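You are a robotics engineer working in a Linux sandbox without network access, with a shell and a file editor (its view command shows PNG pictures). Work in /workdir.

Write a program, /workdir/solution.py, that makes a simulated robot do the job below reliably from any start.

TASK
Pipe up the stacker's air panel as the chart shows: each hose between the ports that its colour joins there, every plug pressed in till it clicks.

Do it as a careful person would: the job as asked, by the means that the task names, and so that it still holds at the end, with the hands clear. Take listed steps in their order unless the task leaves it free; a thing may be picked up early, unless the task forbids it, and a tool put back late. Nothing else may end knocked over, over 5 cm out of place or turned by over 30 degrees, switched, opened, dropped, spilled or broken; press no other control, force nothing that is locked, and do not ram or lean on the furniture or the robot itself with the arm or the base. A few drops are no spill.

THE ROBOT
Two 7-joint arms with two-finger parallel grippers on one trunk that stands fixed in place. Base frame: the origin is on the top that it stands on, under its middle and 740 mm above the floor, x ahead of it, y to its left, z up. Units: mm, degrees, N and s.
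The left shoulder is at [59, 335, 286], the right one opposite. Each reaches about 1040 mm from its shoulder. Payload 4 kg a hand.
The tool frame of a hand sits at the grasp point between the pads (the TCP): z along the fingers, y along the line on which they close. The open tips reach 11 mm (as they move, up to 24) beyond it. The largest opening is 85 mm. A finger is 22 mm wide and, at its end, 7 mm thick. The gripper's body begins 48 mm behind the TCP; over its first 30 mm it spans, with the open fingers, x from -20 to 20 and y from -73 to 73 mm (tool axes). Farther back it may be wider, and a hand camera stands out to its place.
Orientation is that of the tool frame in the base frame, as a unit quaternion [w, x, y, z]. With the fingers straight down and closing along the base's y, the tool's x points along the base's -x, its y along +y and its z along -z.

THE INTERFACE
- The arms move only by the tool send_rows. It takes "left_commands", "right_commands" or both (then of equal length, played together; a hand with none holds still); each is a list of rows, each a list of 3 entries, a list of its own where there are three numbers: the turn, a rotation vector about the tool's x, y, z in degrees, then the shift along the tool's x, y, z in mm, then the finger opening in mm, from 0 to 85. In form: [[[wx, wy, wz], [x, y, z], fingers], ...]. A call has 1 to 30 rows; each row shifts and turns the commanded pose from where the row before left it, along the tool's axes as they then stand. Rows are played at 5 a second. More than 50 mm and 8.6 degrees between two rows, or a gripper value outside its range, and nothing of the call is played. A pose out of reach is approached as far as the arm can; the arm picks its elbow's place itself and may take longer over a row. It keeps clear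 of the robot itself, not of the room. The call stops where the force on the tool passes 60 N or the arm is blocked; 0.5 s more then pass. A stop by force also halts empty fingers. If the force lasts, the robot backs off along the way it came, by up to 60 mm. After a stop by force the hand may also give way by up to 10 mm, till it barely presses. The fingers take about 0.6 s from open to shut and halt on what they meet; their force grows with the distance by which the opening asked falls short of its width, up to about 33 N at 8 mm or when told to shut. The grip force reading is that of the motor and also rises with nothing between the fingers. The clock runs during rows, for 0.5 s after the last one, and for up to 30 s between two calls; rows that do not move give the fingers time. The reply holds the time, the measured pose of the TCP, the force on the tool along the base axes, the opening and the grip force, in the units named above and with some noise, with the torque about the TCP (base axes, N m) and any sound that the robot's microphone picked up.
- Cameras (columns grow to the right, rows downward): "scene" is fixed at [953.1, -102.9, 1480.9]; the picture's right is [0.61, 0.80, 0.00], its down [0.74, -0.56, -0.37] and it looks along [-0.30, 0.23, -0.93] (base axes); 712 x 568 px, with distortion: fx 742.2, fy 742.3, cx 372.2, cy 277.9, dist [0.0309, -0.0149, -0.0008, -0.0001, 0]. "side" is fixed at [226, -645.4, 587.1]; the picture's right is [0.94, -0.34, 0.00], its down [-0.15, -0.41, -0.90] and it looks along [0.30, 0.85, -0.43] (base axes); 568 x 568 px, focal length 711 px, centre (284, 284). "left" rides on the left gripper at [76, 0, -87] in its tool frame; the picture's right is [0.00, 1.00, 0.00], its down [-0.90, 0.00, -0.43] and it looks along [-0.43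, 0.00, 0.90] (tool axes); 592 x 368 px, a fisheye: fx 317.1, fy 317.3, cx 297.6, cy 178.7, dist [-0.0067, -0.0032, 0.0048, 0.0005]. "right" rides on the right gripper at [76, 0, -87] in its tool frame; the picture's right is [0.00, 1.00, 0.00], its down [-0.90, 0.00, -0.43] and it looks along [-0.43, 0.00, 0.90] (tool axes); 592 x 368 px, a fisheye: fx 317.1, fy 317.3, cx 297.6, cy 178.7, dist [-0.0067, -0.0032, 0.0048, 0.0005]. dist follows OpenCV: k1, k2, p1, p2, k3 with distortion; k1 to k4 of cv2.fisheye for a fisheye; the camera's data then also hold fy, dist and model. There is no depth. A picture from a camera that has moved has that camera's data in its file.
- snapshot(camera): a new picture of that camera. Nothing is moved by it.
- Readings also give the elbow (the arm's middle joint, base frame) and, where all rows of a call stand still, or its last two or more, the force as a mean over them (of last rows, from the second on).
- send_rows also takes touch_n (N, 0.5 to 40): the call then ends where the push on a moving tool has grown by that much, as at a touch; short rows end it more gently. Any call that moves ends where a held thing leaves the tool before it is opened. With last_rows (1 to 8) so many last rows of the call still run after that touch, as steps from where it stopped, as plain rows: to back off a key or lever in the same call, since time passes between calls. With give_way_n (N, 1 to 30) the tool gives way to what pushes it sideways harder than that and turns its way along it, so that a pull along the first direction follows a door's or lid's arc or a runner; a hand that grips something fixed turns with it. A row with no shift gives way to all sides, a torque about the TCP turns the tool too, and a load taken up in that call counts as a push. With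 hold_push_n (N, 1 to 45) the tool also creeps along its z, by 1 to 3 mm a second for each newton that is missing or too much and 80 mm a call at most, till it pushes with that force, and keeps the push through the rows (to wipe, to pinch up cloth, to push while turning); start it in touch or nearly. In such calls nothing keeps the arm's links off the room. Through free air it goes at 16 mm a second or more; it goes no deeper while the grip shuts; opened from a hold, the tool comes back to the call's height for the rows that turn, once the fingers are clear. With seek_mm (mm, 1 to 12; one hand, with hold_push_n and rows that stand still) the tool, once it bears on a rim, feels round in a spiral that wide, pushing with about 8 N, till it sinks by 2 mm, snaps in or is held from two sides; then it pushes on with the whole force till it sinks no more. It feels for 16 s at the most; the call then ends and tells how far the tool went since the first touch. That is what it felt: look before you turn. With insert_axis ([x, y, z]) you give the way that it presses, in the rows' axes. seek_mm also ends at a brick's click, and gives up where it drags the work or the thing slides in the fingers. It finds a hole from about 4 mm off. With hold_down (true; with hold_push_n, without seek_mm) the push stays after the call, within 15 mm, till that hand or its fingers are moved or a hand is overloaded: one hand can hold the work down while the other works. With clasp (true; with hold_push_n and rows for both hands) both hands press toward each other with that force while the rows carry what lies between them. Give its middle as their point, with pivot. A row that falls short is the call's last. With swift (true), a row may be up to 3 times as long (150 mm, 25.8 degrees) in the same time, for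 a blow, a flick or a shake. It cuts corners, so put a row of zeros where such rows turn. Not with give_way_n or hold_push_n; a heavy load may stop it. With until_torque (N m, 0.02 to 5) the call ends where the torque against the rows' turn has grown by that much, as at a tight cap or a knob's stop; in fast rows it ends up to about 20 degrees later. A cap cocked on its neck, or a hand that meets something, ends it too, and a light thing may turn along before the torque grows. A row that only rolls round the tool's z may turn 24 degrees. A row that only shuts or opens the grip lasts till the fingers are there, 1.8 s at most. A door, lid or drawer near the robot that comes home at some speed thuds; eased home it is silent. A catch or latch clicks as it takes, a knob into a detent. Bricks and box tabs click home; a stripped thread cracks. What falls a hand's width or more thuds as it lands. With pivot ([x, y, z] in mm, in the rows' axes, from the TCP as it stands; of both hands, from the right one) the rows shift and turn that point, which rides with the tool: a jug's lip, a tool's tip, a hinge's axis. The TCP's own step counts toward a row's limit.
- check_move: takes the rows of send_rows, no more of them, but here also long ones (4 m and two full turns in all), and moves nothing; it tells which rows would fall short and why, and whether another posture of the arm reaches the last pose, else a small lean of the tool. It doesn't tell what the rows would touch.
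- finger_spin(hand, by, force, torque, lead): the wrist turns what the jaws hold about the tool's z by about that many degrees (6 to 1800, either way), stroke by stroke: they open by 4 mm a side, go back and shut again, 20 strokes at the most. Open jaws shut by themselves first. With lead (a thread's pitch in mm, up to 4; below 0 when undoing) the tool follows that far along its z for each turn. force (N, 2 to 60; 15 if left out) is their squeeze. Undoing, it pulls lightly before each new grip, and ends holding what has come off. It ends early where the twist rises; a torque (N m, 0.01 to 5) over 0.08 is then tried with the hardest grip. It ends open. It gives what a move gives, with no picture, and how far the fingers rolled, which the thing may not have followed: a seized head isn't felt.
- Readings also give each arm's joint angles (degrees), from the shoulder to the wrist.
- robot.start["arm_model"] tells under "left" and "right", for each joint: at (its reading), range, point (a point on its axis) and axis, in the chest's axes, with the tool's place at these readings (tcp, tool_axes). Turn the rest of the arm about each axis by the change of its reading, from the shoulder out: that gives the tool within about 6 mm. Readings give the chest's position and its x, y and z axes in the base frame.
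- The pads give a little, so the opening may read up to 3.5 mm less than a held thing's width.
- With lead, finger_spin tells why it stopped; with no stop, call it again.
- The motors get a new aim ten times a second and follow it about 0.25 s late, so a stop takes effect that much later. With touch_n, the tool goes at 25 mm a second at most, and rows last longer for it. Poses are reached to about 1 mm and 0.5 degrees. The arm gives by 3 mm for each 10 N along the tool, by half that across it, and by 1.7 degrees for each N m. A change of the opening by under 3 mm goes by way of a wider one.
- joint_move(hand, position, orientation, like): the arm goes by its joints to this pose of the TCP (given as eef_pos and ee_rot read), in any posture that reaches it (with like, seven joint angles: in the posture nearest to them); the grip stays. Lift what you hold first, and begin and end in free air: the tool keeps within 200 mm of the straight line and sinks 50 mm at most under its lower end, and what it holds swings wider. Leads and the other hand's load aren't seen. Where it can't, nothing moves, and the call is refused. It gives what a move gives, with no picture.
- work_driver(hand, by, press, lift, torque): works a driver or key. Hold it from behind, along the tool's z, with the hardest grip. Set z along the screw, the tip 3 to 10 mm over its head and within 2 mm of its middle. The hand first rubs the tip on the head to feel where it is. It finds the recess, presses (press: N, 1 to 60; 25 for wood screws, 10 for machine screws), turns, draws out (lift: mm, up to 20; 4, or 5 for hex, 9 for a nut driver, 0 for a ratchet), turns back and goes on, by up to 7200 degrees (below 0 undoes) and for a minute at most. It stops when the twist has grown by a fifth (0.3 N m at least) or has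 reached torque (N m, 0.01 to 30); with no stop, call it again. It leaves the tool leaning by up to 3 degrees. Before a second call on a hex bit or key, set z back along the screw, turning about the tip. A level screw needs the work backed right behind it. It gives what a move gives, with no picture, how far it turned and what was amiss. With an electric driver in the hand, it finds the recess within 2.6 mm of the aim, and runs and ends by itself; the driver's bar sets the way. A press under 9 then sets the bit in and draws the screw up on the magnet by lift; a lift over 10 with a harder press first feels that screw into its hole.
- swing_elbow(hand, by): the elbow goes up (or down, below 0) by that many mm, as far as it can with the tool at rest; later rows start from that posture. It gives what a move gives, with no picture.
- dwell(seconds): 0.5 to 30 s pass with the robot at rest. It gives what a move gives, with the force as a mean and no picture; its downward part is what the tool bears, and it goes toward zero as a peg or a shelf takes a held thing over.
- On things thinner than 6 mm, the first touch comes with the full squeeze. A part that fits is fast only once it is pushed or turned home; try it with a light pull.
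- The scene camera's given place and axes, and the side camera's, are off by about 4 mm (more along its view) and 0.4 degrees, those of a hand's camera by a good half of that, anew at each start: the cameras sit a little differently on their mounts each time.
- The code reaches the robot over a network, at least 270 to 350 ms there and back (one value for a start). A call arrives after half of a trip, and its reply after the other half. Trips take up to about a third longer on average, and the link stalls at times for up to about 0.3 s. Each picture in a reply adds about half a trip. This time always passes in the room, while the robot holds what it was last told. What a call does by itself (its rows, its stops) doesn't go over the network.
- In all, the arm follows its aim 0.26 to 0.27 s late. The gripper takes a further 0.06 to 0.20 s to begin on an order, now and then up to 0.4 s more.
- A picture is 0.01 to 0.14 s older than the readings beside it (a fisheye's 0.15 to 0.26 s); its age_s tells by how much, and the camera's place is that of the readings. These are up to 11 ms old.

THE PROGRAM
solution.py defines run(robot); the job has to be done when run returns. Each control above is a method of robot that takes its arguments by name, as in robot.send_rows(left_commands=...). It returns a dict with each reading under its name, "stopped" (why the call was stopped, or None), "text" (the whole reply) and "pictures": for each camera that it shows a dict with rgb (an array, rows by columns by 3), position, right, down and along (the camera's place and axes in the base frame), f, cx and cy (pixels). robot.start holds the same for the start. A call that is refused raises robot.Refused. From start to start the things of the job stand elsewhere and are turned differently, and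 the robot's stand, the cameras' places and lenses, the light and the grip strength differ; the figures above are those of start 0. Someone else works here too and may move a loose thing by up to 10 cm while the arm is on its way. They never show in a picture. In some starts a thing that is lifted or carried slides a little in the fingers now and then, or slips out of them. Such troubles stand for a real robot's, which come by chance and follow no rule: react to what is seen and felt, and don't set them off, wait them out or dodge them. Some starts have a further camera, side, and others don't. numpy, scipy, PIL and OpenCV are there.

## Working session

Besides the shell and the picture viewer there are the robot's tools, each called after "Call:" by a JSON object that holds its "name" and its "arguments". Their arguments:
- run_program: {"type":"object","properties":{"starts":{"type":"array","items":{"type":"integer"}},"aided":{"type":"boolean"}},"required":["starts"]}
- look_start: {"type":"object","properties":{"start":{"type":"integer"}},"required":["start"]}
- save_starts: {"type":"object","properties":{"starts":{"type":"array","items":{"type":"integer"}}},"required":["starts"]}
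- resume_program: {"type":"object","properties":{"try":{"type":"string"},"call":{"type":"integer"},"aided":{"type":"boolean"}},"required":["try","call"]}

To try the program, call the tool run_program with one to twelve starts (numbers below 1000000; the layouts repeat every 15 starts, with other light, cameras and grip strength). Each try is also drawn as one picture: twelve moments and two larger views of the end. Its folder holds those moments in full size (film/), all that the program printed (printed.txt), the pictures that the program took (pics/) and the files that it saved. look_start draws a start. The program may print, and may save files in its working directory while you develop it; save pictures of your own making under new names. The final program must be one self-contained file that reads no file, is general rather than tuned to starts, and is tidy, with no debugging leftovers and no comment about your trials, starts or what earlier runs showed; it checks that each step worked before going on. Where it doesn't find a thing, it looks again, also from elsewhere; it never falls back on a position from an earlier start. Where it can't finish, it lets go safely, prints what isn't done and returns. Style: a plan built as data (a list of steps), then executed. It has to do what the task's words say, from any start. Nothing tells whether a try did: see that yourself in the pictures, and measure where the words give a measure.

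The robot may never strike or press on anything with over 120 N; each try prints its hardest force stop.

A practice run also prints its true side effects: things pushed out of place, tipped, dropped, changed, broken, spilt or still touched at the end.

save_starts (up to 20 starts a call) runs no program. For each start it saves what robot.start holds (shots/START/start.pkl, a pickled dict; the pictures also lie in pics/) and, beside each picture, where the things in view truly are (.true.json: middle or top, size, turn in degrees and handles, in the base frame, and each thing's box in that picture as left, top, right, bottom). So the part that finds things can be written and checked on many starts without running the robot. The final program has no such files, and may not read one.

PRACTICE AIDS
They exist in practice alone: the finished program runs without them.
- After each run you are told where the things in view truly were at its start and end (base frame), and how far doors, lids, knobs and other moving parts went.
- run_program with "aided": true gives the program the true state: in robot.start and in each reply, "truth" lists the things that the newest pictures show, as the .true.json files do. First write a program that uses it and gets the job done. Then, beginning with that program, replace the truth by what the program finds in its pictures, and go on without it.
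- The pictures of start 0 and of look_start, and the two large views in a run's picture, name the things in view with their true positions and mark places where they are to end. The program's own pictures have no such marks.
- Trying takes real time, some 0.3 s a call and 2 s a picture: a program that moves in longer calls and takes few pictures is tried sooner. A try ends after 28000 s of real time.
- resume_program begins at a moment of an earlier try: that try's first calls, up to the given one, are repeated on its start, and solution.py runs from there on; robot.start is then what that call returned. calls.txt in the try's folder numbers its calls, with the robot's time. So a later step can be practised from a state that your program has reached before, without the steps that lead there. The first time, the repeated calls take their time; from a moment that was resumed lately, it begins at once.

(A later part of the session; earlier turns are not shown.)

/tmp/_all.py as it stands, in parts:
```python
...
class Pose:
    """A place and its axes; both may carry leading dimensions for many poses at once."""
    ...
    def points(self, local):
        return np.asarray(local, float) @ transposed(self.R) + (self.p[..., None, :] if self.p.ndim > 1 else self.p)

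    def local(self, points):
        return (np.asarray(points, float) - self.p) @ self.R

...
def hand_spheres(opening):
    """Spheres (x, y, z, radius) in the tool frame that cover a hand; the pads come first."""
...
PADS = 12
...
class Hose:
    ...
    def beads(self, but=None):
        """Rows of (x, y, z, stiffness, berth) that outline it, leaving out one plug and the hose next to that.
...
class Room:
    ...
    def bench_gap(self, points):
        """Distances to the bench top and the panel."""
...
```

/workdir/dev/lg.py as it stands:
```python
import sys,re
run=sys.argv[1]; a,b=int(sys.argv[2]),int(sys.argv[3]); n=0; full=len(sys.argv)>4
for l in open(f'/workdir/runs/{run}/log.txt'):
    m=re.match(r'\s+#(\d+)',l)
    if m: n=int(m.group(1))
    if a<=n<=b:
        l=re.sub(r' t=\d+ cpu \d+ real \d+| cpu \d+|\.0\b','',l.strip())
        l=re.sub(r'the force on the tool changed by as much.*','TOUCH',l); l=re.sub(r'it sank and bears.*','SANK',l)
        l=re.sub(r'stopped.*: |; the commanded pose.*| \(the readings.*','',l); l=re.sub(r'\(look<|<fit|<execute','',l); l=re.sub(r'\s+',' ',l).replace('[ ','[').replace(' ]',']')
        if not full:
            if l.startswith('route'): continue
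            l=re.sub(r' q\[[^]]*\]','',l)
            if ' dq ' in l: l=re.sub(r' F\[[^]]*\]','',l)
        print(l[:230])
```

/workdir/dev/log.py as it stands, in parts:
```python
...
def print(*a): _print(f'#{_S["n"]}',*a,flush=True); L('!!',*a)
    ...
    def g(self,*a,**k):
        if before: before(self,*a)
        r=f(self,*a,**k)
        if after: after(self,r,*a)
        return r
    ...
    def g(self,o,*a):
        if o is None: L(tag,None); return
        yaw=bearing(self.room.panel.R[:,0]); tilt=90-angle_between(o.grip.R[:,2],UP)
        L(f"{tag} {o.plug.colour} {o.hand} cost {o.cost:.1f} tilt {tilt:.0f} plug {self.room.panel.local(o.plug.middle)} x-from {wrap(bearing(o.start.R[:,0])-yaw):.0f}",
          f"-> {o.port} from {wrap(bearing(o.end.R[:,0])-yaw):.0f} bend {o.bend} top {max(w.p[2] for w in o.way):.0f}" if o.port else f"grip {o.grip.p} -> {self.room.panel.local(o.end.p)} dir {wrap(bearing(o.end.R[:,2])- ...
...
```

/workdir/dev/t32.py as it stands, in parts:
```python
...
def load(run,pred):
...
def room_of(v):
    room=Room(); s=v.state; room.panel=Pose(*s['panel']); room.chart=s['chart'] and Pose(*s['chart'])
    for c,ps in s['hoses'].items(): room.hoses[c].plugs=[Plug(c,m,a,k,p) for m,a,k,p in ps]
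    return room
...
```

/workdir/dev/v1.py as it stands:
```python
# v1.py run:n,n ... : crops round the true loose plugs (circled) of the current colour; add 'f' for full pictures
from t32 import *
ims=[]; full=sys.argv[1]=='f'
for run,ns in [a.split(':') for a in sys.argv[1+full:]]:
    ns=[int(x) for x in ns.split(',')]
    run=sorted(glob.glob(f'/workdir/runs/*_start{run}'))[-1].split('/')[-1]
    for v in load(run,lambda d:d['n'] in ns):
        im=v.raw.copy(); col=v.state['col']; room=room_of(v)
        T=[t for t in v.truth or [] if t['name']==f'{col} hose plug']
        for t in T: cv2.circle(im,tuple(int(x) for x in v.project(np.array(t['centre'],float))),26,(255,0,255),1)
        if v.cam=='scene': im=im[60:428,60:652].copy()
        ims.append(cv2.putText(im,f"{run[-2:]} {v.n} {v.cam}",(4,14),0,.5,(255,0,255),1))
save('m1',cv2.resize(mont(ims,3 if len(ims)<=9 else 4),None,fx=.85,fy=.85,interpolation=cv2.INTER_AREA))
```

View /workdir/dev/m1.png

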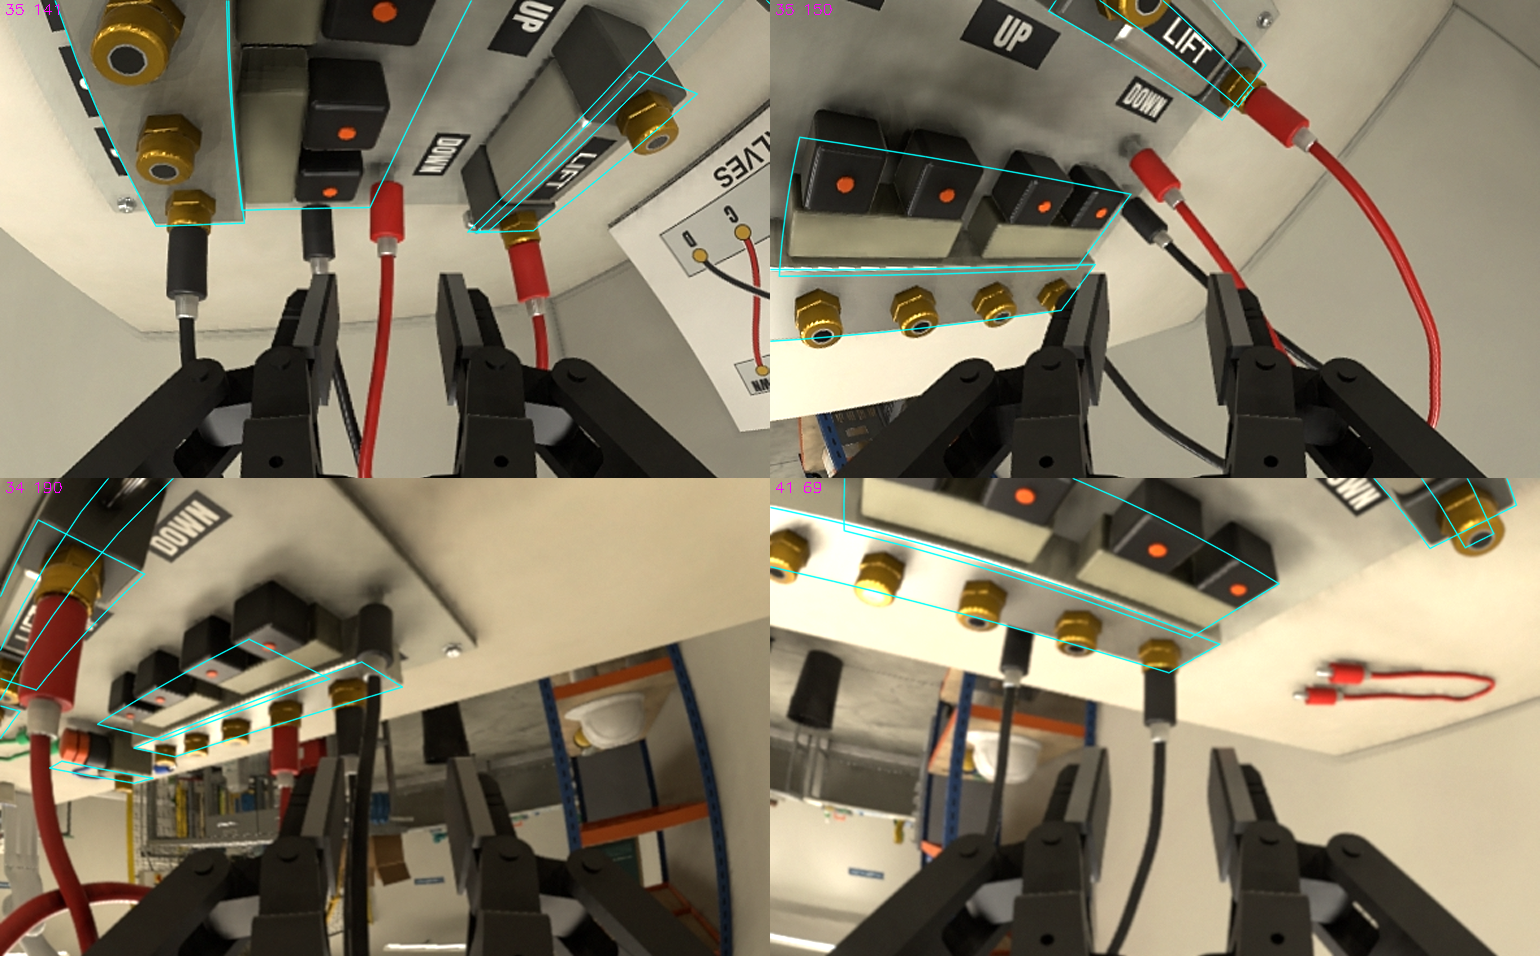

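```bash
cd /workdir/dev; export OMP_NUM_THREADS=1; cat > t57.py <<'E'
from t32 import *
import re
def at(run,n):
    v=load(run,lambda d:d['n']==n)[0]; return v,room_of(v)
v,room=at('013_start35',141)
S=hand_spheres(32)
for p in ([660.6,430.3,66],[664.4,435.2,59.4],[665.9,443.1,50.1]):
    T=Pose(np.array(p),v.tool.R); P=T.points(S[:,:3]); g=room.bench_gap(P)-S[:,3]; print(g[:PADS].round(1),g[PADS:].min().round(1), room.panel.local(P[g.argmin()]))
    print('  hoses',[(c,round(float((cKDTree(h.beads()[:,:3]).query(P)[0]-S[:,3]-3).min()),1)) for c,h in room.hoses.items() if h.plugs])
E
python3 t57.py; python3 lg.py 013_start35 357 405 | grep -v "^refresh\|look" | cut -c1-150 | head -60; python3 v1.py 35:290,296,360,371,380,388,395,405 41:268
```

```text
[15.6 19.8 27.4  2.4  9.4 17.4 29.9 33.  38.1 23.2 24.8 28.9] 25.5 [91.66 61.87 44.1 ]
  hoses [('blue', 251.3), ('green', 247.0), ('yellow', 228.9), ('red', 13.3), ('black', 13.7)]
[15.7 16.1 21.2  2.1  2.8 10.8 27.5 28.7 32.9 21.8 21.7 24.2] 18.9 [97.81 62.62 37.5 ]
  hoses [('blue', 255.5), ('green', 251.3), ('yellow', 232.2), ('red', 9.0), ('black', 7.1)]
[19.9 15.4 15.   8.8  2.9  1.5 22.4 25.6 29.  23.9 23.3 22.5] 9.6 [91.73 61.48 43.23]
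  hoses [('blue', 261.0), ('green', 256.0), ('yellow', 233.7), ('red', 8.5), ('black', 1.1)]
first_plug blue right cost 19.4 tilt 35 plug [-337.3 26.9 9.2] x-from 103 -> P from -165 bend -102 top 134
#358 l dq 2 p[482.7 405.4 399.7] w32.4
#359 r dq 2 p[375.6 115.3 94.7] w32.4
#361 r rows 7 touch=12 p[382.3 110.6 47.4] F[0.3 -0.3 -0.9] w23.3
#362 r rows 6 touch=10 p[385.1 111.4 40.2] F[-0.1 0.2 0.3] w23.3 TOUCH
miss [-0.7 2.7 14.9] 0.5deg
!! fit the blue hose: the fingers met something on their way to the blue plug
#363 r rows 1 p[384.6 110.8 40.7] F[-0.1 0.6 0.9] w31.9
#364 r rows 7 touch=7 p[398.9 102.2 108.7] F[-0.2 0. -0.2] w31.9
== fit blue 2
#366 r dq 0 p[378.1 62.8 75.1] w31.9
#367 r dq 3 p[390.9 63.7 129.] w31.9
first_plug blue right cost 17.9 tilt 45 plug [-361.2 26.4 8.3] x-from -105 -> AIR from -150 bend 102 top 133
#369 r dq 0 p[367.4 110.4 93.7] w31.9
#371 r rows 7 touch=12 p[373.2 99. 46.7] F[-0.6 -0.2 0.8] w23.2
miss [-0.2 -1.5 -0.3] 0.2deg
#372 r rows 6 touch=10 p[376.3 98.4 40.] F[0. -1.2 2.1] w23.2 TOUCH
miss [0.2 2.4 14.4] 0.4deg
!! fit the blue hose: the fingers met something on their way to the blue plug
#373 r rows 1 p[375.4 99.1 39.6] F[0.1 -0.4 2.1] w32.3
#374 r rows 7 touch=7 p[375.5 98.8 108.6] F[-0.2 0.7 -0.5] w32.3
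== fit blue 2
#376 r dq 1 p[391.5 94. 87.8] w32.3
first_plug blue right cost 23.8 tilt 55 plug [-360.1 26.7 8.1] x-from -103 -> P from 150 bend 102 top 133
staging blue left cost 10.2 tilt -30 plug [-337.4 28.9 9.7] x-from 103 grip [18.9 0. 0.2] -> [-337.4 71.3 8.] dir -120
#378 r dq 2 p[449.7 -511.8 400.5] w32.3
#379 l dq 0 p[417.6 88.8 93.4] w32.4
#381 l rows 7 touch=12 p[404.5 99.2 47.5] F[0.4 -0.5 0.3] w23.8
miss [1. 1.2 -0.6] 0.3deg
#382 l rows 6 touch=10 p[400.3 101.1 34.1] F[0.5 1.7 3.2] w23.8 TOUCH
miss [3.2 -1.1 6.6] 0.7deg
!! fit the blue hose: the fingers met something on their way to the blue plug
#383 l rows 1 p[400.2 100.6 34.6] F[1.1 0.7 3.] w31.6
#384 l rows 7 touch=7 p[422.3 87.9 98.9] F[-0.9 0.7 -0.1] w31.6
== fit blue 2
first_plug blue right cost 20.9 tilt 55 plug [-364.5 25.5 8.] x-from -105 -> AIR from -150 bend 102 top 133
staging blue left cost 9.3 tilt -30 plug [-364.5 25.5 8.] x-from -105 grip [18.9 0. 0.2] -> [-385.8 -38.2 8.] dir -135
#386 l dq 0 p[400.1 49. 87.5] w31.6
#388 l rows 7 touch=12 p[386.5 70.4 45.2] F[-0.5 0.7 0.7] w22.3
miss [-1.3 0.4 -0.7] 0.3deg
#389 l rows 6 touch=10 p[383.6 76.8 29.] F[-0.9 -2.7 5.2] w22.3
miss [1.4 -2.8 2.1] 0.5deg
!! fit the blue hose: the fingers met something on their way to the blue plug
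#390 l rows 1 p[383.7 76.8 29.3] F[0.1 -0.5 1.2] w32.6
#391 l rows 7 touch=7 p[401.2 49.5 88.1] F[-0.1 0.1 -0.6] w32.6
miss [0.2 3. -1.9] 0.1deg
== fit blue 2
first_plug blue right cost 19 tilt 35 plug [-363.6 26.3 7.9] x-from -106 -> AIR from -150 bend 102 top 133
#393 l dq 2 p[482. 405.3 400.1] w32.6
#394 r dq 2 p[356.5 127.6 83.9] w32.3
#396 r rows 6 touch=12 p[369.3 104. 45.2] F[-0.4 0.6 -0.2] w23.1
#397 r rows 6 touch=10 p[374.1 93.5 30.2] F[-2.7 -1.8 7.9] w23.1
miss [-0.6 -0.1 4.] 0.4deg
!! fit the blue hose: the fingers met something on their way to the blue plug
#398 r rows 1 p[374.3 93.3 30.3] F[0. -0. 0.4] w32.5
#399 r rows 7 touch=7 p[372.7 97.1 97.2] F[0.1 -0.4 0.3] w32.5
miss [1. 0.2 -3.] 0.6deg
== fit blue 2
#401 r dq 0 p[418.5 117.9 79.7] w32.5
first_plug blue right cost 21.6 tilt 55 plug [-361.6 27.4 8.5] x-from 74 -> AIR from -150 bend 102 top 133
```

```bash
cd /workdir/dev; ls; wc -l src/*.py; cat build.sh
```

```text
a.txt
b.txt
black_eps.pkl
build.sh
cam.py
e1.py
e2.py
e3.py
e4.py
ed1.py
ep.py
ev.pkl
fake.py
g1.py
g2.py
g3.py
g4.py
ins.py
lg.py
lib.py
log.py
m1.png
m2.png
m3.png
mont.py
o1.txt
o2.txt
ops.py
p.prof
pu.py
sh.py
src
src_007
src_009
src_012
src_013
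src_pre13
t1.py
t10.py
t11.py
t12.py
t13.py
t14.py
t15.py
t16.py
t17.py
t18.py
t19.py
t2.py
t20.py
t21.py
t22.py
t23.py
t24.py
t3.py
t30.py
t31.py
t32.py
t33.py
t34.py
t35.py
t36.py
t37.py
t38.py
t39.py
t4.py
t40.py
t41.py
t42.py
t5.py
t50.py
t51.py
t52.py
t53.py
t54.py
t55.py
t56.py
t57.py
t6.py
t7.py
t8.py
t9.py
tab.py
tr.py
v1.py
v2.py
v3.py
v4.py
v5.py
x0.py
x1.py
x2.py
    45 src/00_head.py
    31 src/05_things.py
   145 src/10_geom.py
   137 src/20_arm.py
   229 src/30_room.py
   152 src/40_view.py
   123 src/45_panel.py
    86 src/48_outline.py
   165 src/50_plugs.py
    69 src/55_seek.py
    86 src/60_rig.py
   216 src/65_route.py
   541 src/70_plan.py
   230 src/75_watch.py
   303 src/80_job.py
  2558 total
#!/bin/bash
cd /workdir/dev
if [ "$1" = final ]; then cat src/*.py > ../solution.py; else cat src/*.py log.py $1 > ../solution.py; fi
python3 -m py_compile ../solution.py && wc -l ../solution.py; date
```

```bash
cd /workdir/dev; cat src/00_head.py src/05_things.py src/10_geom.py src/20_arm.py
```

```text
"""Pipes up the stacker's air panel as its chart shows.

The panel, the chart and the hoses are found in the pictures.  Each hose is then
fitted in two steps: one plug is picked off the bench, turned nipple down and
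pressed into its port, which leaves the springy hose standing as an arch; the
plug that hangs from the arch is then taken and pressed into the other port.

Units are mm, degrees, N and s; places are in the base frame unless named otherwise.
"""
import contextlib
import functools
import itertools
from dataclasses import dataclass, field, replace

import cv2
import numpy as np
from scipy.optimize import least_squares
from scipy.spatial import ConvexHull, cKDTree
from scipy.spatial.transform import Rotation

UP = np.array([0.0, 0.0, 1.0])
HANDS = ("left", "right")
RNG = np.random.default_rng(1)


def other_hand(hand):
    return HANDS[hand == "left"]


class Setback(Exception):
    """A step did not work; it may be tried again from what is seen now."""


class Unreachable(Setback):
    """An arm has no way to where it should go."""


class Stuck(Setback):
    """Trying again at once would not help."""


class Refusal(Setback):
    """The robot refused a call, and nothing moved."""


# ---------------------------------------------------------------- the things of the job

# The panel's frame lies on the bench under port B: x runs along the valve row from
# P to D and y from that row toward the cylinders.  A port is given by its mouth.
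PORTS = {
    "AIR": (-170.0, 0.0, 62.5), "P": (-90.0, 0.0, 48.5), "A": (-45.0, 0.0, 48.5), "B": (0.0, 0.0, 48.5),
    "C": (45.0, 0.0, 48.5), "D": (90.0, 0.0, 48.5), "IN": (-155.0, 150.0, 58.5), "OUT": (-65.0, 150.0, 58.5),
    "UP": (5.0, 150.0, 58.5), "DOWN": (95.0, 150.0, 58.5)}
BENCH_EDGE, WALL_DISTANCE = -165.0, 490.0  # the edge in front of the valve row; the walls behind and right of B
PANEL_MIDDLE = np.array([-35.0, 75.0, 45.0])
PANEL_BLOCKS = np.array([  # x from, x to, y from, y to, top
    (-212, 142, -58, 208, 6), (-111, 111, -21, 21, 35), (-62, 92, 21, 75, 38), (-193, -151, -21, 73, 49),
    (-173, -55, 132, 168, 45), (-11, 107, 132, 168, 45), (-200, 134, 143, 157, 33)], float)

# The chart's frame lies on the bench under the middle of its lower edge, x to the right.
# Its dots are given to the right and up its leaning face.
CHART_DOTS = {
    "AIR": (-159, 70), "P": (-68, 70), "A": (-17, 70), "B": (34, 70), "C": (85, 70), "D": (136, 70),
    "IN": (-140, 216), "OUT": (-39, 216), "UP": (40, 216), "DOWN": (141, 216)}
CHART_HALF_WIDTH, CHART_DEPTH, CHART_HEIGHT, CHART_SLOPE = 210.0, 195.0, 266.0, np.radians(61)
CHART_FACE = np.array([[1, 0, 0], [0, np.cos(CHART_SLOPE), np.sin(CHART_SLOPE)]])

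COLOURS = ("blue", "green", "yellow", "red", "black")

# A plug is given by the middle of its coloured sleeve and its axis toward the nipple.
SLEEVE_RADIUS, SLEEVE_HALF = 8.0, 13.0
NIPPLE_LENGTH, FERRULE_LENGTH = 12.0, 9.0
HOSE_RADIUS, HOSE_LENGTH = 3.0, 380.0
ARCH_SPAN = 73.0  # how far beside a seated plug the hose sets its other plug down


# ---------------------------------------------------------------- geometry

def norm(v):
    return np.linalg.norm(v, axis=-1)


def unit(v):
    v = np.asarray(v, float)
    return v / (norm(v)[..., None] + 1e-12)


def dot(a, b):
    return (a * b).sum(-1)


def heading(degrees):
    """Level unit vectors at these compass angles."""
    a = np.radians(degrees)
    return np.stack([np.cos(a), np.sin(a), np.zeros_like(a)], -1)


def bearing(v):
    return np.degrees(np.arctan2(v[..., 1], v[..., 0]))


def wrap(degrees):
    return (degrees + 180.0) % 360.0 - 180.0


def angle_between(a, b):
    return np.degrees(np.arccos(np.clip(dot(unit(a), unit(b)), -1, 1)))


def frame(z, x):
    """Rotation matrices with this z axis and their x axis as near to x as can be."""
    z, x = np.broadcast_arrays(unit(z), np.asarray(x, float))
    x = unit(x - dot(x, z)[..., None] * z)
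    return np.stack([x, np.cross(z, x), z], -1)


def turn(rotvec):
    """Rotation matrices for rotation vectors in degrees."""
    v = np.asarray(rotvec, float)
    return Rotation.from_rotvec(v.reshape(-1, 3), degrees=True).as_matrix().reshape(v.shape + (3,))


def turn_of(R):
    """Rotation vectors in degrees for rotation matrices."""
    return Rotation.from_matrix(R.reshape(-1, 3, 3)).as_rotvec(degrees=True).reshape(R.shape[:-1])


def apply(R, v):
    return (R @ np.asarray(v, float)[..., None])[..., 0]


def transposed(R):
    return np.swapaxes(R, -1, -2)


def ramp(x, low, high):
    return np.clip((x - low) / (high - low), 0, 1)


def grid(*axes):
    """Every combination of the axes' values, as one flat array for each axis."""
    return [g.ravel() for g in np.meshgrid(*axes, indexing="ij")]


def line(a, b, n):
    return np.linspace(np.asarray(a, float), np.asarray(b, float), n)


@dataclass
class Pose:
    """A place and its axes; both may carry leading dimensions for many poses at once."""
    p: np.ndarray
    R: np.ndarray

    def __getitem__(self, i):
        return Pose(self.p[i], self.R[i])

    def __mul__(self, other):
        return Pose(self.p + apply(self.R, other.p), self.R @ other.R)

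    @staticmethod
    def joined(poses):
        return Pose(np.concatenate([np.reshape(pose.p, (-1, 3)) for pose in poses]),
                    np.concatenate([np.reshape(pose.R, (-1, 3, 3)) for pose in poses]))

    def inverse(self):
        return Pose(-apply(transposed(self.R), self.p), transposed(self.R))

    def points(self, local):
        return np.asarray(local, float) @ transposed(self.R) + (self.p[..., None, :] if self.p.ndim > 1 else self.p)

    def local(self, points):
        return (np.asarray(points, float) - self.p) @ self.R

    def shifted(self, by):
        p = self.p + by
        return Pose(p, np.broadcast_to(self.R, p.shape + (3,)))

    def backed(self, by):
        return self.shifted(-by * self.R[..., 2])

    def toward(self, other, share):
        """The poses at these shares of the straight way to the other."""
        share = np.asarray(share, float)[..., None]
        return Pose(self.p + share * (other.p - self.p), self.R @ turn(share * turn_of(self.R.T @ other.R)))


def steps_through(poses, mm, degrees):
    """The straight way from pose to pose in steps no longer than this, beginning with the first pose."""
    ways = [poses[0]]
    for a, b in itertools.pairwise(poses):
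        count = int(max(1, np.ceil(norm(b.p - a.p) / mm), np.ceil(norm(turn_of(a.R.T @ b.R)) / degrees)))
        ways.append(a.toward(b, np.arange(1, count + 1) / count))
    return Pose.joined(ways)


def level_pose(x, y, yaw):
    return Pose(np.array([x, y, 0.0]), turn([0, 0, yaw]))


def small_pose(six):
    """The pose for a shift followed by a rotation vector."""
    return Pose(six[:3], turn(six[3:]))


def anneal(score, start, spread, rounds=12, size=120):
    """The parameters with the highest score, by drawing ever closer round the best so far."""
    mean, root = np.array(start, float), np.diag(np.asarray(spread, float))
    best, best_score = mean, -np.inf
    for _ in range(rounds):
        trial = mean + RNG.standard_normal((size, len(mean))) @ root.T
        trial[0], trial[1] = best, mean
        scores = score(trial)
        order = np.argsort(-scores)[:size // 6]
        best, best_score = trial[order[0]], scores[order[0]]
        away = trial[order] - mean
        root = np.linalg.cholesky(0.75 * away.T @ away / len(order) + 0.25 * root @ root.T)
        mean = trial[order].mean(0)
    return best, best_score


# ---------------------------------------------------------------- the arms

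def spin(axis, degrees):
    """Rotation matrices about one fixed axis."""
    k = np.cross(np.eye(3), axis)
    a = np.radians(degrees)[..., None, None]
    return np.eye(3) + np.sin(a) * k + (1 - np.cos(a)) * (k @ k)


def hand_spheres(opening):
    """Spheres (x, y, z, radius) in the tool frame that cover a hand; the pads come first."""
    h = opening / 2
    tip = finger_reach(opening)
    pads = [(x, s * (h + 3.5), tip - z, 3.7) for s in (-1, 1) for x in (-7.5, 7.5) for z in (3.5, 13, 24)]
    links = [(0, s * y, z, r) for s in (-1, 1) for y, z, r in (
        (h + 9, tip - 44, 12), (h + 20, tip - 52, 14), (h / 2 + 42, -50, 15), (h / 4 + 52, -70, 15),
        (h / 2 + 10, -52, 19), (18, -78, 26))]
    body = [(0, 0, z, 41) for z in (-115, -145, -175, -205, -235)]
    fittings = [(-39, y, z, 14) for y in (-10, 10) for z in (-90, -110)] + [(83, 0, -99, 20), (55, 0, -115, 9)]
    module = [(55, y, -150, 19) for y in (-30, 0, 30)]
    return np.array(pads + links + body + fittings + module)


PADS = 12
HAND_HULL = np.unique(ConvexHull([(x, side * y, z) for side in (1, -1) for xs, y, zs in (
    ((-11, 11), 24, (22,)), ((-15, 15), 73, (-42, -78)), ((102,), 14, (-86, -112)), ((73,), 47, (-135, -167)),
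    ((-52,), 22, (-82,)), ((-52, 52), 42, (-350,))) for x in xs for z in zs]).equations.round(6), axis=0)
HAND_EYE = np.array([76.0, 0.0, -87.0])   # a hand camera's place in the tool frame
HAND_GAZE = np.array([-0.30, 0.0, 0.95])  # the middle of what it sees past the fingers


def finger_reach(opening):
    """How far the finger tips stand out beyond the TCP."""
    return 23.8 - 57.15 * (1 - np.sqrt(1 - ((opening / 2 - 5) / 57.15) ** 2))


class Arm:
    """The kinematics of one arm, for choosing postures and checking what its links pass."""

    LINK_RADII = np.array([60, 60, 75, 56, 54, 54, 64, 48])
    ROOT_RADIUS = 52.0  # of the upper arm next to the shoulder, where it is cranked to one side
    ROOT_PLACES = np.array([(50, 25), (85, 22), (120, 12), (155, 0)], float)
    SWIVELS = np.array([-60, -35, -15, 0, 15, 35, 60])

    def __init__(self, model, chest):
        self.axes = np.array(model["axis"]) @ chest.R.T
        self.joints = chest.points(model["point"])
        self.tool = chest * Pose(np.array(model["tcp"]), np.array(model["tool_axes"]).T)
        self.at = np.array(model["at"])
        self.low, self.high = np.array(model["range"]).T
        _, axes, self.straight = self.chain(np.zeros(7))
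        self.signs = np.sign([axes[i, 1 if i % 2 else 2] for i in range(7)])
        self.shoulder = np.append(self.joints[0, :2], self.joints[1, 2])
        self.upper, self.fore = norm(self.joints[3] - self.joints[1]), norm(self.joints[5] - self.joints[3])
        self.hand = norm(self.tool.p - self.joints[5])

    def chain(self, q):
        """The joints' places and axes and the tool's pose at these joint angles."""
        R = np.broadcast_to(np.eye(3), q.shape[:-1] + (3, 3))
        t = np.zeros(q.shape[:-1] + (3,))
        places, axes = [], []
        for i in range(7):
            places.append(R @ self.joints[i] + t)
            axes.append(R @ self.axes[i])
            R = R @ spin(unit(self.axes[i]), q[..., i] - self.at[i])
            t = places[-1] - R @ self.joints[i]
        return np.stack(places, -2), np.stack(axes, -2), Pose(R @ self.tool.p + t, R @ self.tool.R)

    def links(self, q):
        """The centres of the spheres that cover the links, those for the upper arm's root, and the tool's pose."""
        places, axes, tool = self.chain(q)
        shoulder, elbow, wrist = places[..., 1, :], places[..., 3, :], places[..., 5, :]
        centres = [shoulder + s * (elbow - shoulder) for s in (0.45, 0.72, 1)]
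        centres += [elbow + s * (wrist - elbow) for s in (0.28, 0.52, 0.76, 1)]
        root = self.shoulder + self.ROOT_PLACES @ np.stack([unit(elbow - shoulder), axes[..., 1, :]], -2)
        return np.stack(centres + [wrist + 50 * tool.R[..., 2]], -2), root, tool

    def follow(self, q, goal, steps=3):
        """The joint angles nearest to q that reach the goal, and whether they do."""
        q = np.array(q, float)
        for step in range(steps + 1):
            places, axes, tool = self.chain(q)
            twist = 0.5 * np.cross(tool.R, goal.R, axis=-2).sum(-1)
            miss = np.concatenate([goal.p - tool.p, 300 * twist], -1)
            if step == steps:
                return q, norm(miss) < 3
            J = np.concatenate([np.cross(axes, tool.p[..., None, :] - places), 300 * axes], -1)
            q += np.degrees(apply(J, np.linalg.solve(transposed(J) @ J + 40 * np.eye(6), miss[..., None])[..., 0]))

    def spare(self, tools):
        """How much farther than to these poses the arm would reach if it were quite straight."""
        return self.upper + self.fore - norm(tools.backed(self.hand).p - self.shoulder)

    def margin(self, q):
        """Degrees left to the nearest joint limit; a nearly straight elbow or wrist counts as one."""
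        limits = np.minimum(q - self.low, self.high - q).min(-1)
        return np.min([limits, (q[..., 3] - 12) / 1.5, 3.5 + 1.5 * np.abs(q[..., 5])], 0)

    @staticmethod
    def between(start, end):
        """A posture about halfway between two, at which the wrist isn't straight."""
        postures = start + np.array([[0.5], [0.4], [0.6], [0.3], [0.7]]) * (end - start)
        return postures[np.minimum(np.abs(postures[:, 5]), 12).argmax()]

    def postures(self, goals, margin=6):
        """The postures that reach the goals, as (index of the goal, joint angles)."""
        index, swivel = grid(np.arange(len(goals.p)), self.SWIVELS)
        reach = (goals.p - self.hand * goals.R[..., 2] - self.shoulder)[index]
        span = norm(reach)
        near = (span < self.upper + self.fore - 3) & (span > 240)
        index, swivel, reach, span = index[near], swivel[near], reach[near], span[near]
        if not len(index):
            return index, np.zeros((0, 7))
        side = frame(reach, UP)
        along = (self.upper ** 2 - self.fore ** 2 + span ** 2) / (2 * span)
        out = np.sqrt(np.maximum(self.upper ** 2 - along ** 2, 1))
        elbow = apply(side, heading(swivel) * out[:, None] + UP * along[:, None])
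        y_axis = np.array([0.0, 1.0, 0.0])
        found = []
        for lean in (1, -1):
            q1, q2 = bearing(lean * elbow), lean * angle_between(elbow, UP)
            R = spin(UP, q1) @ spin(y_axis, q2)
            forearm = apply(transposed(R), reach - elbow)
            q3, q4 = bearing(self.signs[3] * forearm), self.signs[3] * angle_between(forearm, UP)
            rest = transposed(R @ spin(UP, q3) @ spin(y_axis, q4)) @ goals.R[index] @ self.straight.R.T
            for bend in (1, -1):
                q5, q6 = bearing(bend * rest[..., 2]), bend * angle_between(rest[..., 2], UP)
                q7 = bearing((transposed(spin(UP, q5) @ spin(y_axis, q6)) @ rest)[..., 0])
                found.append(wrap(np.stack([q1, q2, q3, q4, q5, q6, q7], -1) * self.signs))
        index, q = np.tile(index, 4), np.concatenate(found)
        keep = self.margin(q) > margin - 4
        index = index[keep]
        q, reached = self.follow(q[keep], goals[index])
        keep = reached & (self.margin(q) > margin)
        return index[keep], q[keep]
```

```bash
cd /workdir/dev; cat src/30_room.py src/60_rig.py
```

```text
# ---------------------------------------------------------------- hoses, and what must not be hit

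@dataclass(eq=False)
class Plug:
    """A plug by the middle of its sleeve and its axis toward the nipple."""
    colour: str
    middle: np.ndarray
    axis: np.ndarray
    match: float = 0.0      # how well it explains the pictures, about 1 at best
    port: str = None        # where it is seated
    views: list = ()        # the hand pictures that it was measured in, the newest last
    misfit: float = 0.0     # of its edges in these
    agreed: bool = False    # whether each of them bears it out
    flat: bool = False      # whether it was measured as lying flat

    def at(self, along):
        return self.middle + np.multiply.outer(along, self.axis)

    @property
    def lying(self):
        return abs(self.axis[2]) < 0.6

    def frames(self, rolls):
        """Poses with z toward the nipple: x is up at roll 0 if it lies, or at that compass angle if it stands."""
        R = frame(self.axis, UP if self.lying else [1, 0, 0]) @ spin(UP, -np.asarray(rolls, float))
        return Pose(np.broadcast_to(self.middle, R.shape[:-1]), R)


GUESSED = 0.5  # the match of a plug that is only expected to be somewhere


def apart(plugs, gap=14.0):
    """These plugs without those that are about where an earlier one is."""
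    kept = []
    for plug in plugs:
        if all(norm(plug.middle - other.middle) > gap for other in kept):
            kept.append(plug)
    return kept


def hose_curves(a, b, sways, count=48):
    """Points along a hose from plug a to plug b; each sway shifts the two handles of its curve."""
    t = np.linspace(0, 1, count)[:, None]
    near, far = 3 * t * (1 - t) ** 2, 3 * t * t * (1 - t)
    back = -SLEEVE_HALF - FERRULE_LENGTH
    chord = ((1 - t) ** 3 + near) * a.at(back) + (far + t ** 3) * b.at(back)
    chord = chord + near * sways[:, None, 0] + far * sways[:, None, 1]
    rise = -near * a.axis - far * b.axis
    handle = np.full((len(sways), 1, 1), 200.0)
    for _ in range(4):
        length = norm(np.diff(chord + handle * rise, axis=1)).sum(1)
        handle = np.clip(handle + (HOSE_LENGTH - length[:, None, None]) / 1.4, 20, 300)
    return np.maximum(chord + handle * rise, [-np.inf, -np.inf, HOSE_RADIUS])


@dataclass
class Hose:
    colour: str
    plugs: list = field(default_factory=list)
    ports: list = ()  # those that it is to join
    sway: np.ndarray = field(default_factory=lambda: np.zeros((2, 3)))

    @property
    def seated(self):
        return [plug for plug in self.plugs if plug.port]

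    @property
    def loose(self):
        return [plug for plug in self.plugs if not plug.port]

    def other(self, plug):
        return next((p for p in self.plugs if p is not plug), None)

    def side(self, plug):
        """1 if the hose turns right as it leaves this lying plug, seen from the nipple and from above; else 0."""
        return int(len(self.plugs) == 2 and plug.frames(0).local(self.other(plug).middle)[1] < 0)

    def curve(self):
        """Points along it; only up from its port if it has one and the other plug is unknown."""
        if len(self.plugs) == 2:
            return hose_curves(*self.plugs, self.sway[None])[0]
        return self.seated[0].at(-np.arange(22, 180, 8)) if self.seated else np.zeros((0, 3))

    def beads(self, but=None):
        """Rows of (x, y, z, stiffness, berth) that outline it, leaving out one plug and the hose next to that.

        The berth is the room to leave round a hose that is plugged in, and below zero for other beads.
        """
        curve = self.curve()
        stiffness, kept, rows = np.ones(len(curve)), np.ones(len(curve), bool), []
        berth = np.full(len(curve), -1.0 if not self.seated else 0.0 if but else 20.0 if len(self.plugs) == 2 else 90.0)
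        for plug in self.plugs:
            away = norm(curve - plug.middle)
            if plug is but:
                kept &= away > 60
                continue
            firm = 8.0 if plug.port else 3.0
            along, angle = grid([-19, -10, -3, 4, 11], np.arange(0, 360, 60))
            ring = (heading(angle) * np.where(along < -SLEEVE_HALF, 2, 5)[:, None]) @ plug.frames(0).R.T
            rows.append(np.hstack([plug.at(along) + ring, np.tile([firm, -1.0], (len(ring), 1))]))
            stiffness = np.maximum(stiffness, firm * ramp(away, 75, 20))
            berth *= 0.3 + 0.7 * ramp(away, 40, 150)
        return np.concatenate(rows + [np.column_stack([curve, stiffness, berth])[kept], np.zeros((0, 5))])


class Cloud:
    """Beads as thick as a hose, and the cost of coming near them."""

    def __init__(self, *beads):
        self.beads = np.concatenate([[[0, 0, -1e3, 0, 0]], *beads])
        self.tree = cKDTree(self.beads[:, :3])
        self.arches = np.float32(self.beads[self.beads[:, 4] >= 0][::2])

    def cost(self, points, radii, wanted):
        """For sets of spheres along the last axis: about 1 for a touch of a soft hose."""
        far = np.max(radii) + wanted + HOSE_RADIUS
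        gap, index = np.full(points.shape[:-1], np.inf), np.zeros(points.shape[:-1], int)
        if len(self.beads) > 1:
            near = ((points > self.beads[1:, :3].min(0) - far) & (points < self.beads[1:, :3].max(0) + far)).all(-1)
            gap[near], index[near] = self.tree.query(points[near], distance_upper_bound=far)
        return (self.beads[index % len(self.beads), 3] * shortfall(gap - radii - HOSE_RADIUS, wanted)).max(-1)

    def hurdle(self, a, b):
        """The height of the plugged-in hoses that stand across the line between two places."""
        flat = np.array([1, 1, 0])
        return self.arches[capsule_gap(self.arches[:, :3] * flat, a * flat, b * flat, 10) < 0, 2].max(initial=0)

    def clearance(self, tools):
        """How far the hand's hull stays outside the berths of the hoses that are plugged in."""
        normals = np.float32(HAND_HULL[:, :3] @ transposed(tools.R))
        offsets = np.float32(HAND_HULL[:, 3] - apply(normals, tools.p))
        return ((normals @ self.arches[:, :3].T + offsets[..., None]).max(-2) - self.arches[:, 4]).min(-1)


def snag_cost(clearance):
    """A hose that the hand only brushes slides off again; one that gets deep in may catch and pull its plugs out."""
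    return np.maximum(0, -clearance / 16) ** 3


def shortfall(gap, wanted):
    """Zero for a gap as wide as wanted, one for a touch, and more beyond."""
    return np.maximum(0, 1 - gap / wanted) ** 2


def capsule_gap(points, a, b, radius):
    share = np.clip((points - a) @ (b - a) / ((b - a) @ (b - a)), 0, 1)
    return norm(points - a - share[..., None] * (b - a)) - radius


class Room:
    """All that is known of the surroundings, with distances to it."""

    def __init__(self):
        self.panel = None
        self.chart = None
        self.hoses = {colour: Hose(colour) for colour in COLOURS}
        self.robot = []  # capsules of the mast, the arms' feet and the resting arm
        self.area = None  # the hull round the panel and the hoses: the bench is free of other things there

    def claim(self, points):
        """Adds these places to the work area."""
        known = [] if self.area is None else [self.area.points[self.area.vertices]]
        self.area = ConvexHull(np.concatenate(known + [np.reshape(points, (-1, 3))[:, :2]]))

    def outside(self, points):
        """How far these places are outside the work area."""
        if self.area is None:
            return np.full(points.shape[:-1], np.inf)
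        return (points[..., :2] @ self.area.equations[:, :2].T + self.area.equations[:, 2]).max(-1)

    def port(self, name):
        return self.panel.points(PORTS[name])

    def seated(self, colour, port):
        """The plug as it sits in this port."""
        return Plug(colour, self.port(port) + SLEEVE_HALF * UP, -UP, 1.0, port)

    def cloud(self, but=None):
        """All hoses but the one of this colour."""
        return Cloud(*(hose.beads() for hose in self.hoses.values() if hose.colour != but))

    def edge_gap(self, points):
        """How far these places are inside the bench's front edge."""
        return self.panel.local(points)[..., 1] - BENCH_EDGE

    def may_hold_plug(self, points):
        """Whether these places are on or over the bench, within reach and not inside anything."""
        inside = (self.edge_gap(points) > -40) & (self.panel.local(points)[..., :2].max(-1) < WALL_DISTANCE)
        free = (self.bench_gap(points + 8 * UP) > 4) & (self.chart is None or self.chart_gap(points) > 0)
        return inside & free & (norm(points) < 1200)

    def bench_gap(self, points):
        """Distances to the bench top and the panel."""
        gap = points[..., 2].copy()
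        if self.panel is not None:
            near = (gap < 130) & (norm(points[..., :2] - self.panel.points(PANEL_MIDDLE)[:2]) < 300)
            x, y, z = self.panel.local(points[near]).astype(np.float32).T[..., None]
            b, ports = np.float32(PANEL_BLOCKS.T), np.float32(list(PORTS.values())).T
            flat = np.hypot(np.maximum(0, np.maximum(b[0] - x, x - b[1])), np.maximum(0, np.maximum(b[2] - y, y - b[3])))
            flat = np.hstack([flat, np.maximum(0, np.hypot(x - ports[0], y - ports[1]) - 9)])
            over = z - np.append(b[4], ports[2])
            gap[near] = np.minimum(gap[near], np.where(flat > 0, np.hypot(flat, np.maximum(over, 0)), over).min(-1))
        return gap

    def ground(self, points):
        """The height of whatever is under a plug that stands at these places."""
        x, y, _ = np.moveaxis(self.panel.local(points), -1, 0)[..., None]
        b = PANEL_BLOCKS.T
        return (b[4] * ((x > b[0] - 4) & (x < b[1] + 4) & (y > b[2] - 4) & (y < b[3] + 4))).max(-1)

    def chart_gap(self, points):
        """Distances to the chart's easel; until it is found, to all places where it could stand."""
        if self.chart is not None:
            foot, half = self.chart, CHART_HALF_WIDTH
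        else:
            foot, half = Pose(self.panel.points([0, 225, 0]), self.panel.R), 340
        x, y, z = np.moveaxis(foot.local(points), -1, 0)
        faces = np.stack([np.maximum(z * np.cos(CHART_SLOPE) - y * np.sin(CHART_SLOPE), z - CHART_HEIGHT),
                          np.abs(x) - half, y - CHART_DEPTH], -1)
        return norm(np.maximum(faces, 0)) + np.minimum(faces.max(-1), 0)

    def far_gap(self, points):
        """Distances to the things that are to be given a wide berth."""
        gaps = [capsule_gap(points, *capsule) for capsule in self.robot]
        if self.panel is not None:
            gaps += [self.chart_gap(points), WALL_DISTANCE - self.panel.local(points)[..., :2].max(-1)]
        return np.min(gaps, 0)


# ---------------------------------------------------------------- driving the robot

class Rig:
    """The robot's controls and its latest readings."""

    def __init__(self, robot):
        self.robot, self.now = robot, robot.start
        chest = Pose(np.array(self.now["chest position"]), np.array(self.now["chest axes"]).T)
        self.arms = {hand: Arm(self.now["arm_model"][hand], chest) for hand in HANDS}
        self.mounts = {hand: Mount([2.5, 2.5, 4.0, 0.3, 0.3, 0.3]) for hand in HANDS}
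        self.mounts["scene"] = Mount([6.0] * 3 + [0.5] * 3)
        self.opening = {hand: 85.0 for hand in HANDS}
        self.home = {hand: self.pose(hand) for hand in HANDS}
        self.snaps = self.pops = 0  # how often a plug was heard to latch, and to be pulled out

    def call(self, control, **arguments):
        try:
            self.now = getattr(self.robot, control)(**arguments)
        except self.robot.Refused as refusal:
            raise Refusal(f"{control} was refused: {refusal}") from refusal
        heard = str(self.now.get("heard", ""))
        self.snaps += "snap" in heard or "click" in heard
        self.pops += "pop" in heard
        return self.now["stopped"]

    def pose(self, hand):
        w, x, y, z = self.now[hand + "_ee_rot"]
        return Pose(np.array(self.now[hand + "_eef_pos"]), Rotation.from_quat([x, y, z, w]).as_matrix())

    def joints(self, hand):
        return np.array(self.now[hand + "_joint angles"])

    def width(self, hand):
        return self.now[hand + "_grip_width"]

    def force(self, hand):
        return np.array(self.now.get(hand + "_mean force", self.now[hand + "_contact_force"]))

    def look(self, camera):
        picture = self.robot.snapshot(camera=camera)["pictures"][camera]
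        hand = (self.pose(camera), self.width(camera)) if camera in HANDS else ()
        return View(picture, self.mounts[camera], *hand)

    def move(self, hand, *goals, mm=25.0, degrees=6.0, opening=None, **options):
        """Takes the tool straight from goal to goal; returns why it was stopped, or None."""
        if opening is not None:
            self.opening[hand] = float(opening)
        way = steps_through([self.pose(hand), *goals], mm, degrees)
        steps = way[:-1].inverse() * way[1:]
        rows = [[w.tolist(), s.tolist(), self.opening[hand]] for w, s in zip(turn_of(steps.R), steps.p)]
        for first in range(0, len(rows), 30):
            stopped = self.call("send_rows", **{hand + "_commands": rows[first:first + 30]}, **options)
            if stopped:
                return stopped
        return "it fell short" if norm(self.pose(hand).p - goals[-1].p) > 12 else None

    def stay(self, hand, rows=1, opening=None, shift=(0, 0, 0), **options):
        """Rows that leave the tool where it is but for a small shift, to work the fingers or to press."""
        if opening is not None:
            self.opening[hand] = float(opening)
        shifts = [(self.pose(hand).R.T @ shift).tolist()] + [[0, 0, 0]] * (rows - 1)
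        return self.call("send_rows", **{hand + "_commands": [[[0, 0, 0], s, self.opening[hand]] for s in shifts]}, **options)

    def press(self, hand, push, seek=None):
        """Presses straight down, feeling round for a hole this far or else yielding to what pushes sideways."""
        options = {"seek_mm": seek} if seek else {"shift": 0.25 * self.force(hand).clip(-10, 10) * [1, 1, 0]}
        self.stay(hand, 4, hold_push_n=push, insert_axis=(self.pose(hand).R.T @ -UP).tolist(), **options)

    def swing(self, hand, q, goal=None, halvings=2):
        """Takes the arm by its joints to this posture, in parts or by rows if need be; tells whether it has it."""
        arm, start = self.arms[hand], self.joints(hand)
        goal = goal or arm.chain(q)[2]
        x, y, z, w = Rotation.from_matrix(goal.R).as_quat()
        try:
            stopped = self.call("joint_move", hand=hand, position=goal.p.tolist(), orientation=[w, x, y, z], like=q.tolist())
        except Refusal:
            span = np.abs(q - start).max()
            if halvings and span > 25:
                return self.swing(hand, arm.between(start, q), None, halvings - 1) and self.swing(hand, q, goal, halvings - 1)
            tools = arm.chain(line(start, q, int(span / 8) + 2))[2]
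            stopped = self.move(hand, *(tools[i] for i in range(1, len(tools.p) - 1)), goal)
        if stopped:
            raise Setback(f"the {hand} arm was stopped on its way: {stopped}")
        return np.abs(self.joints(hand) - q).max() < 20
```

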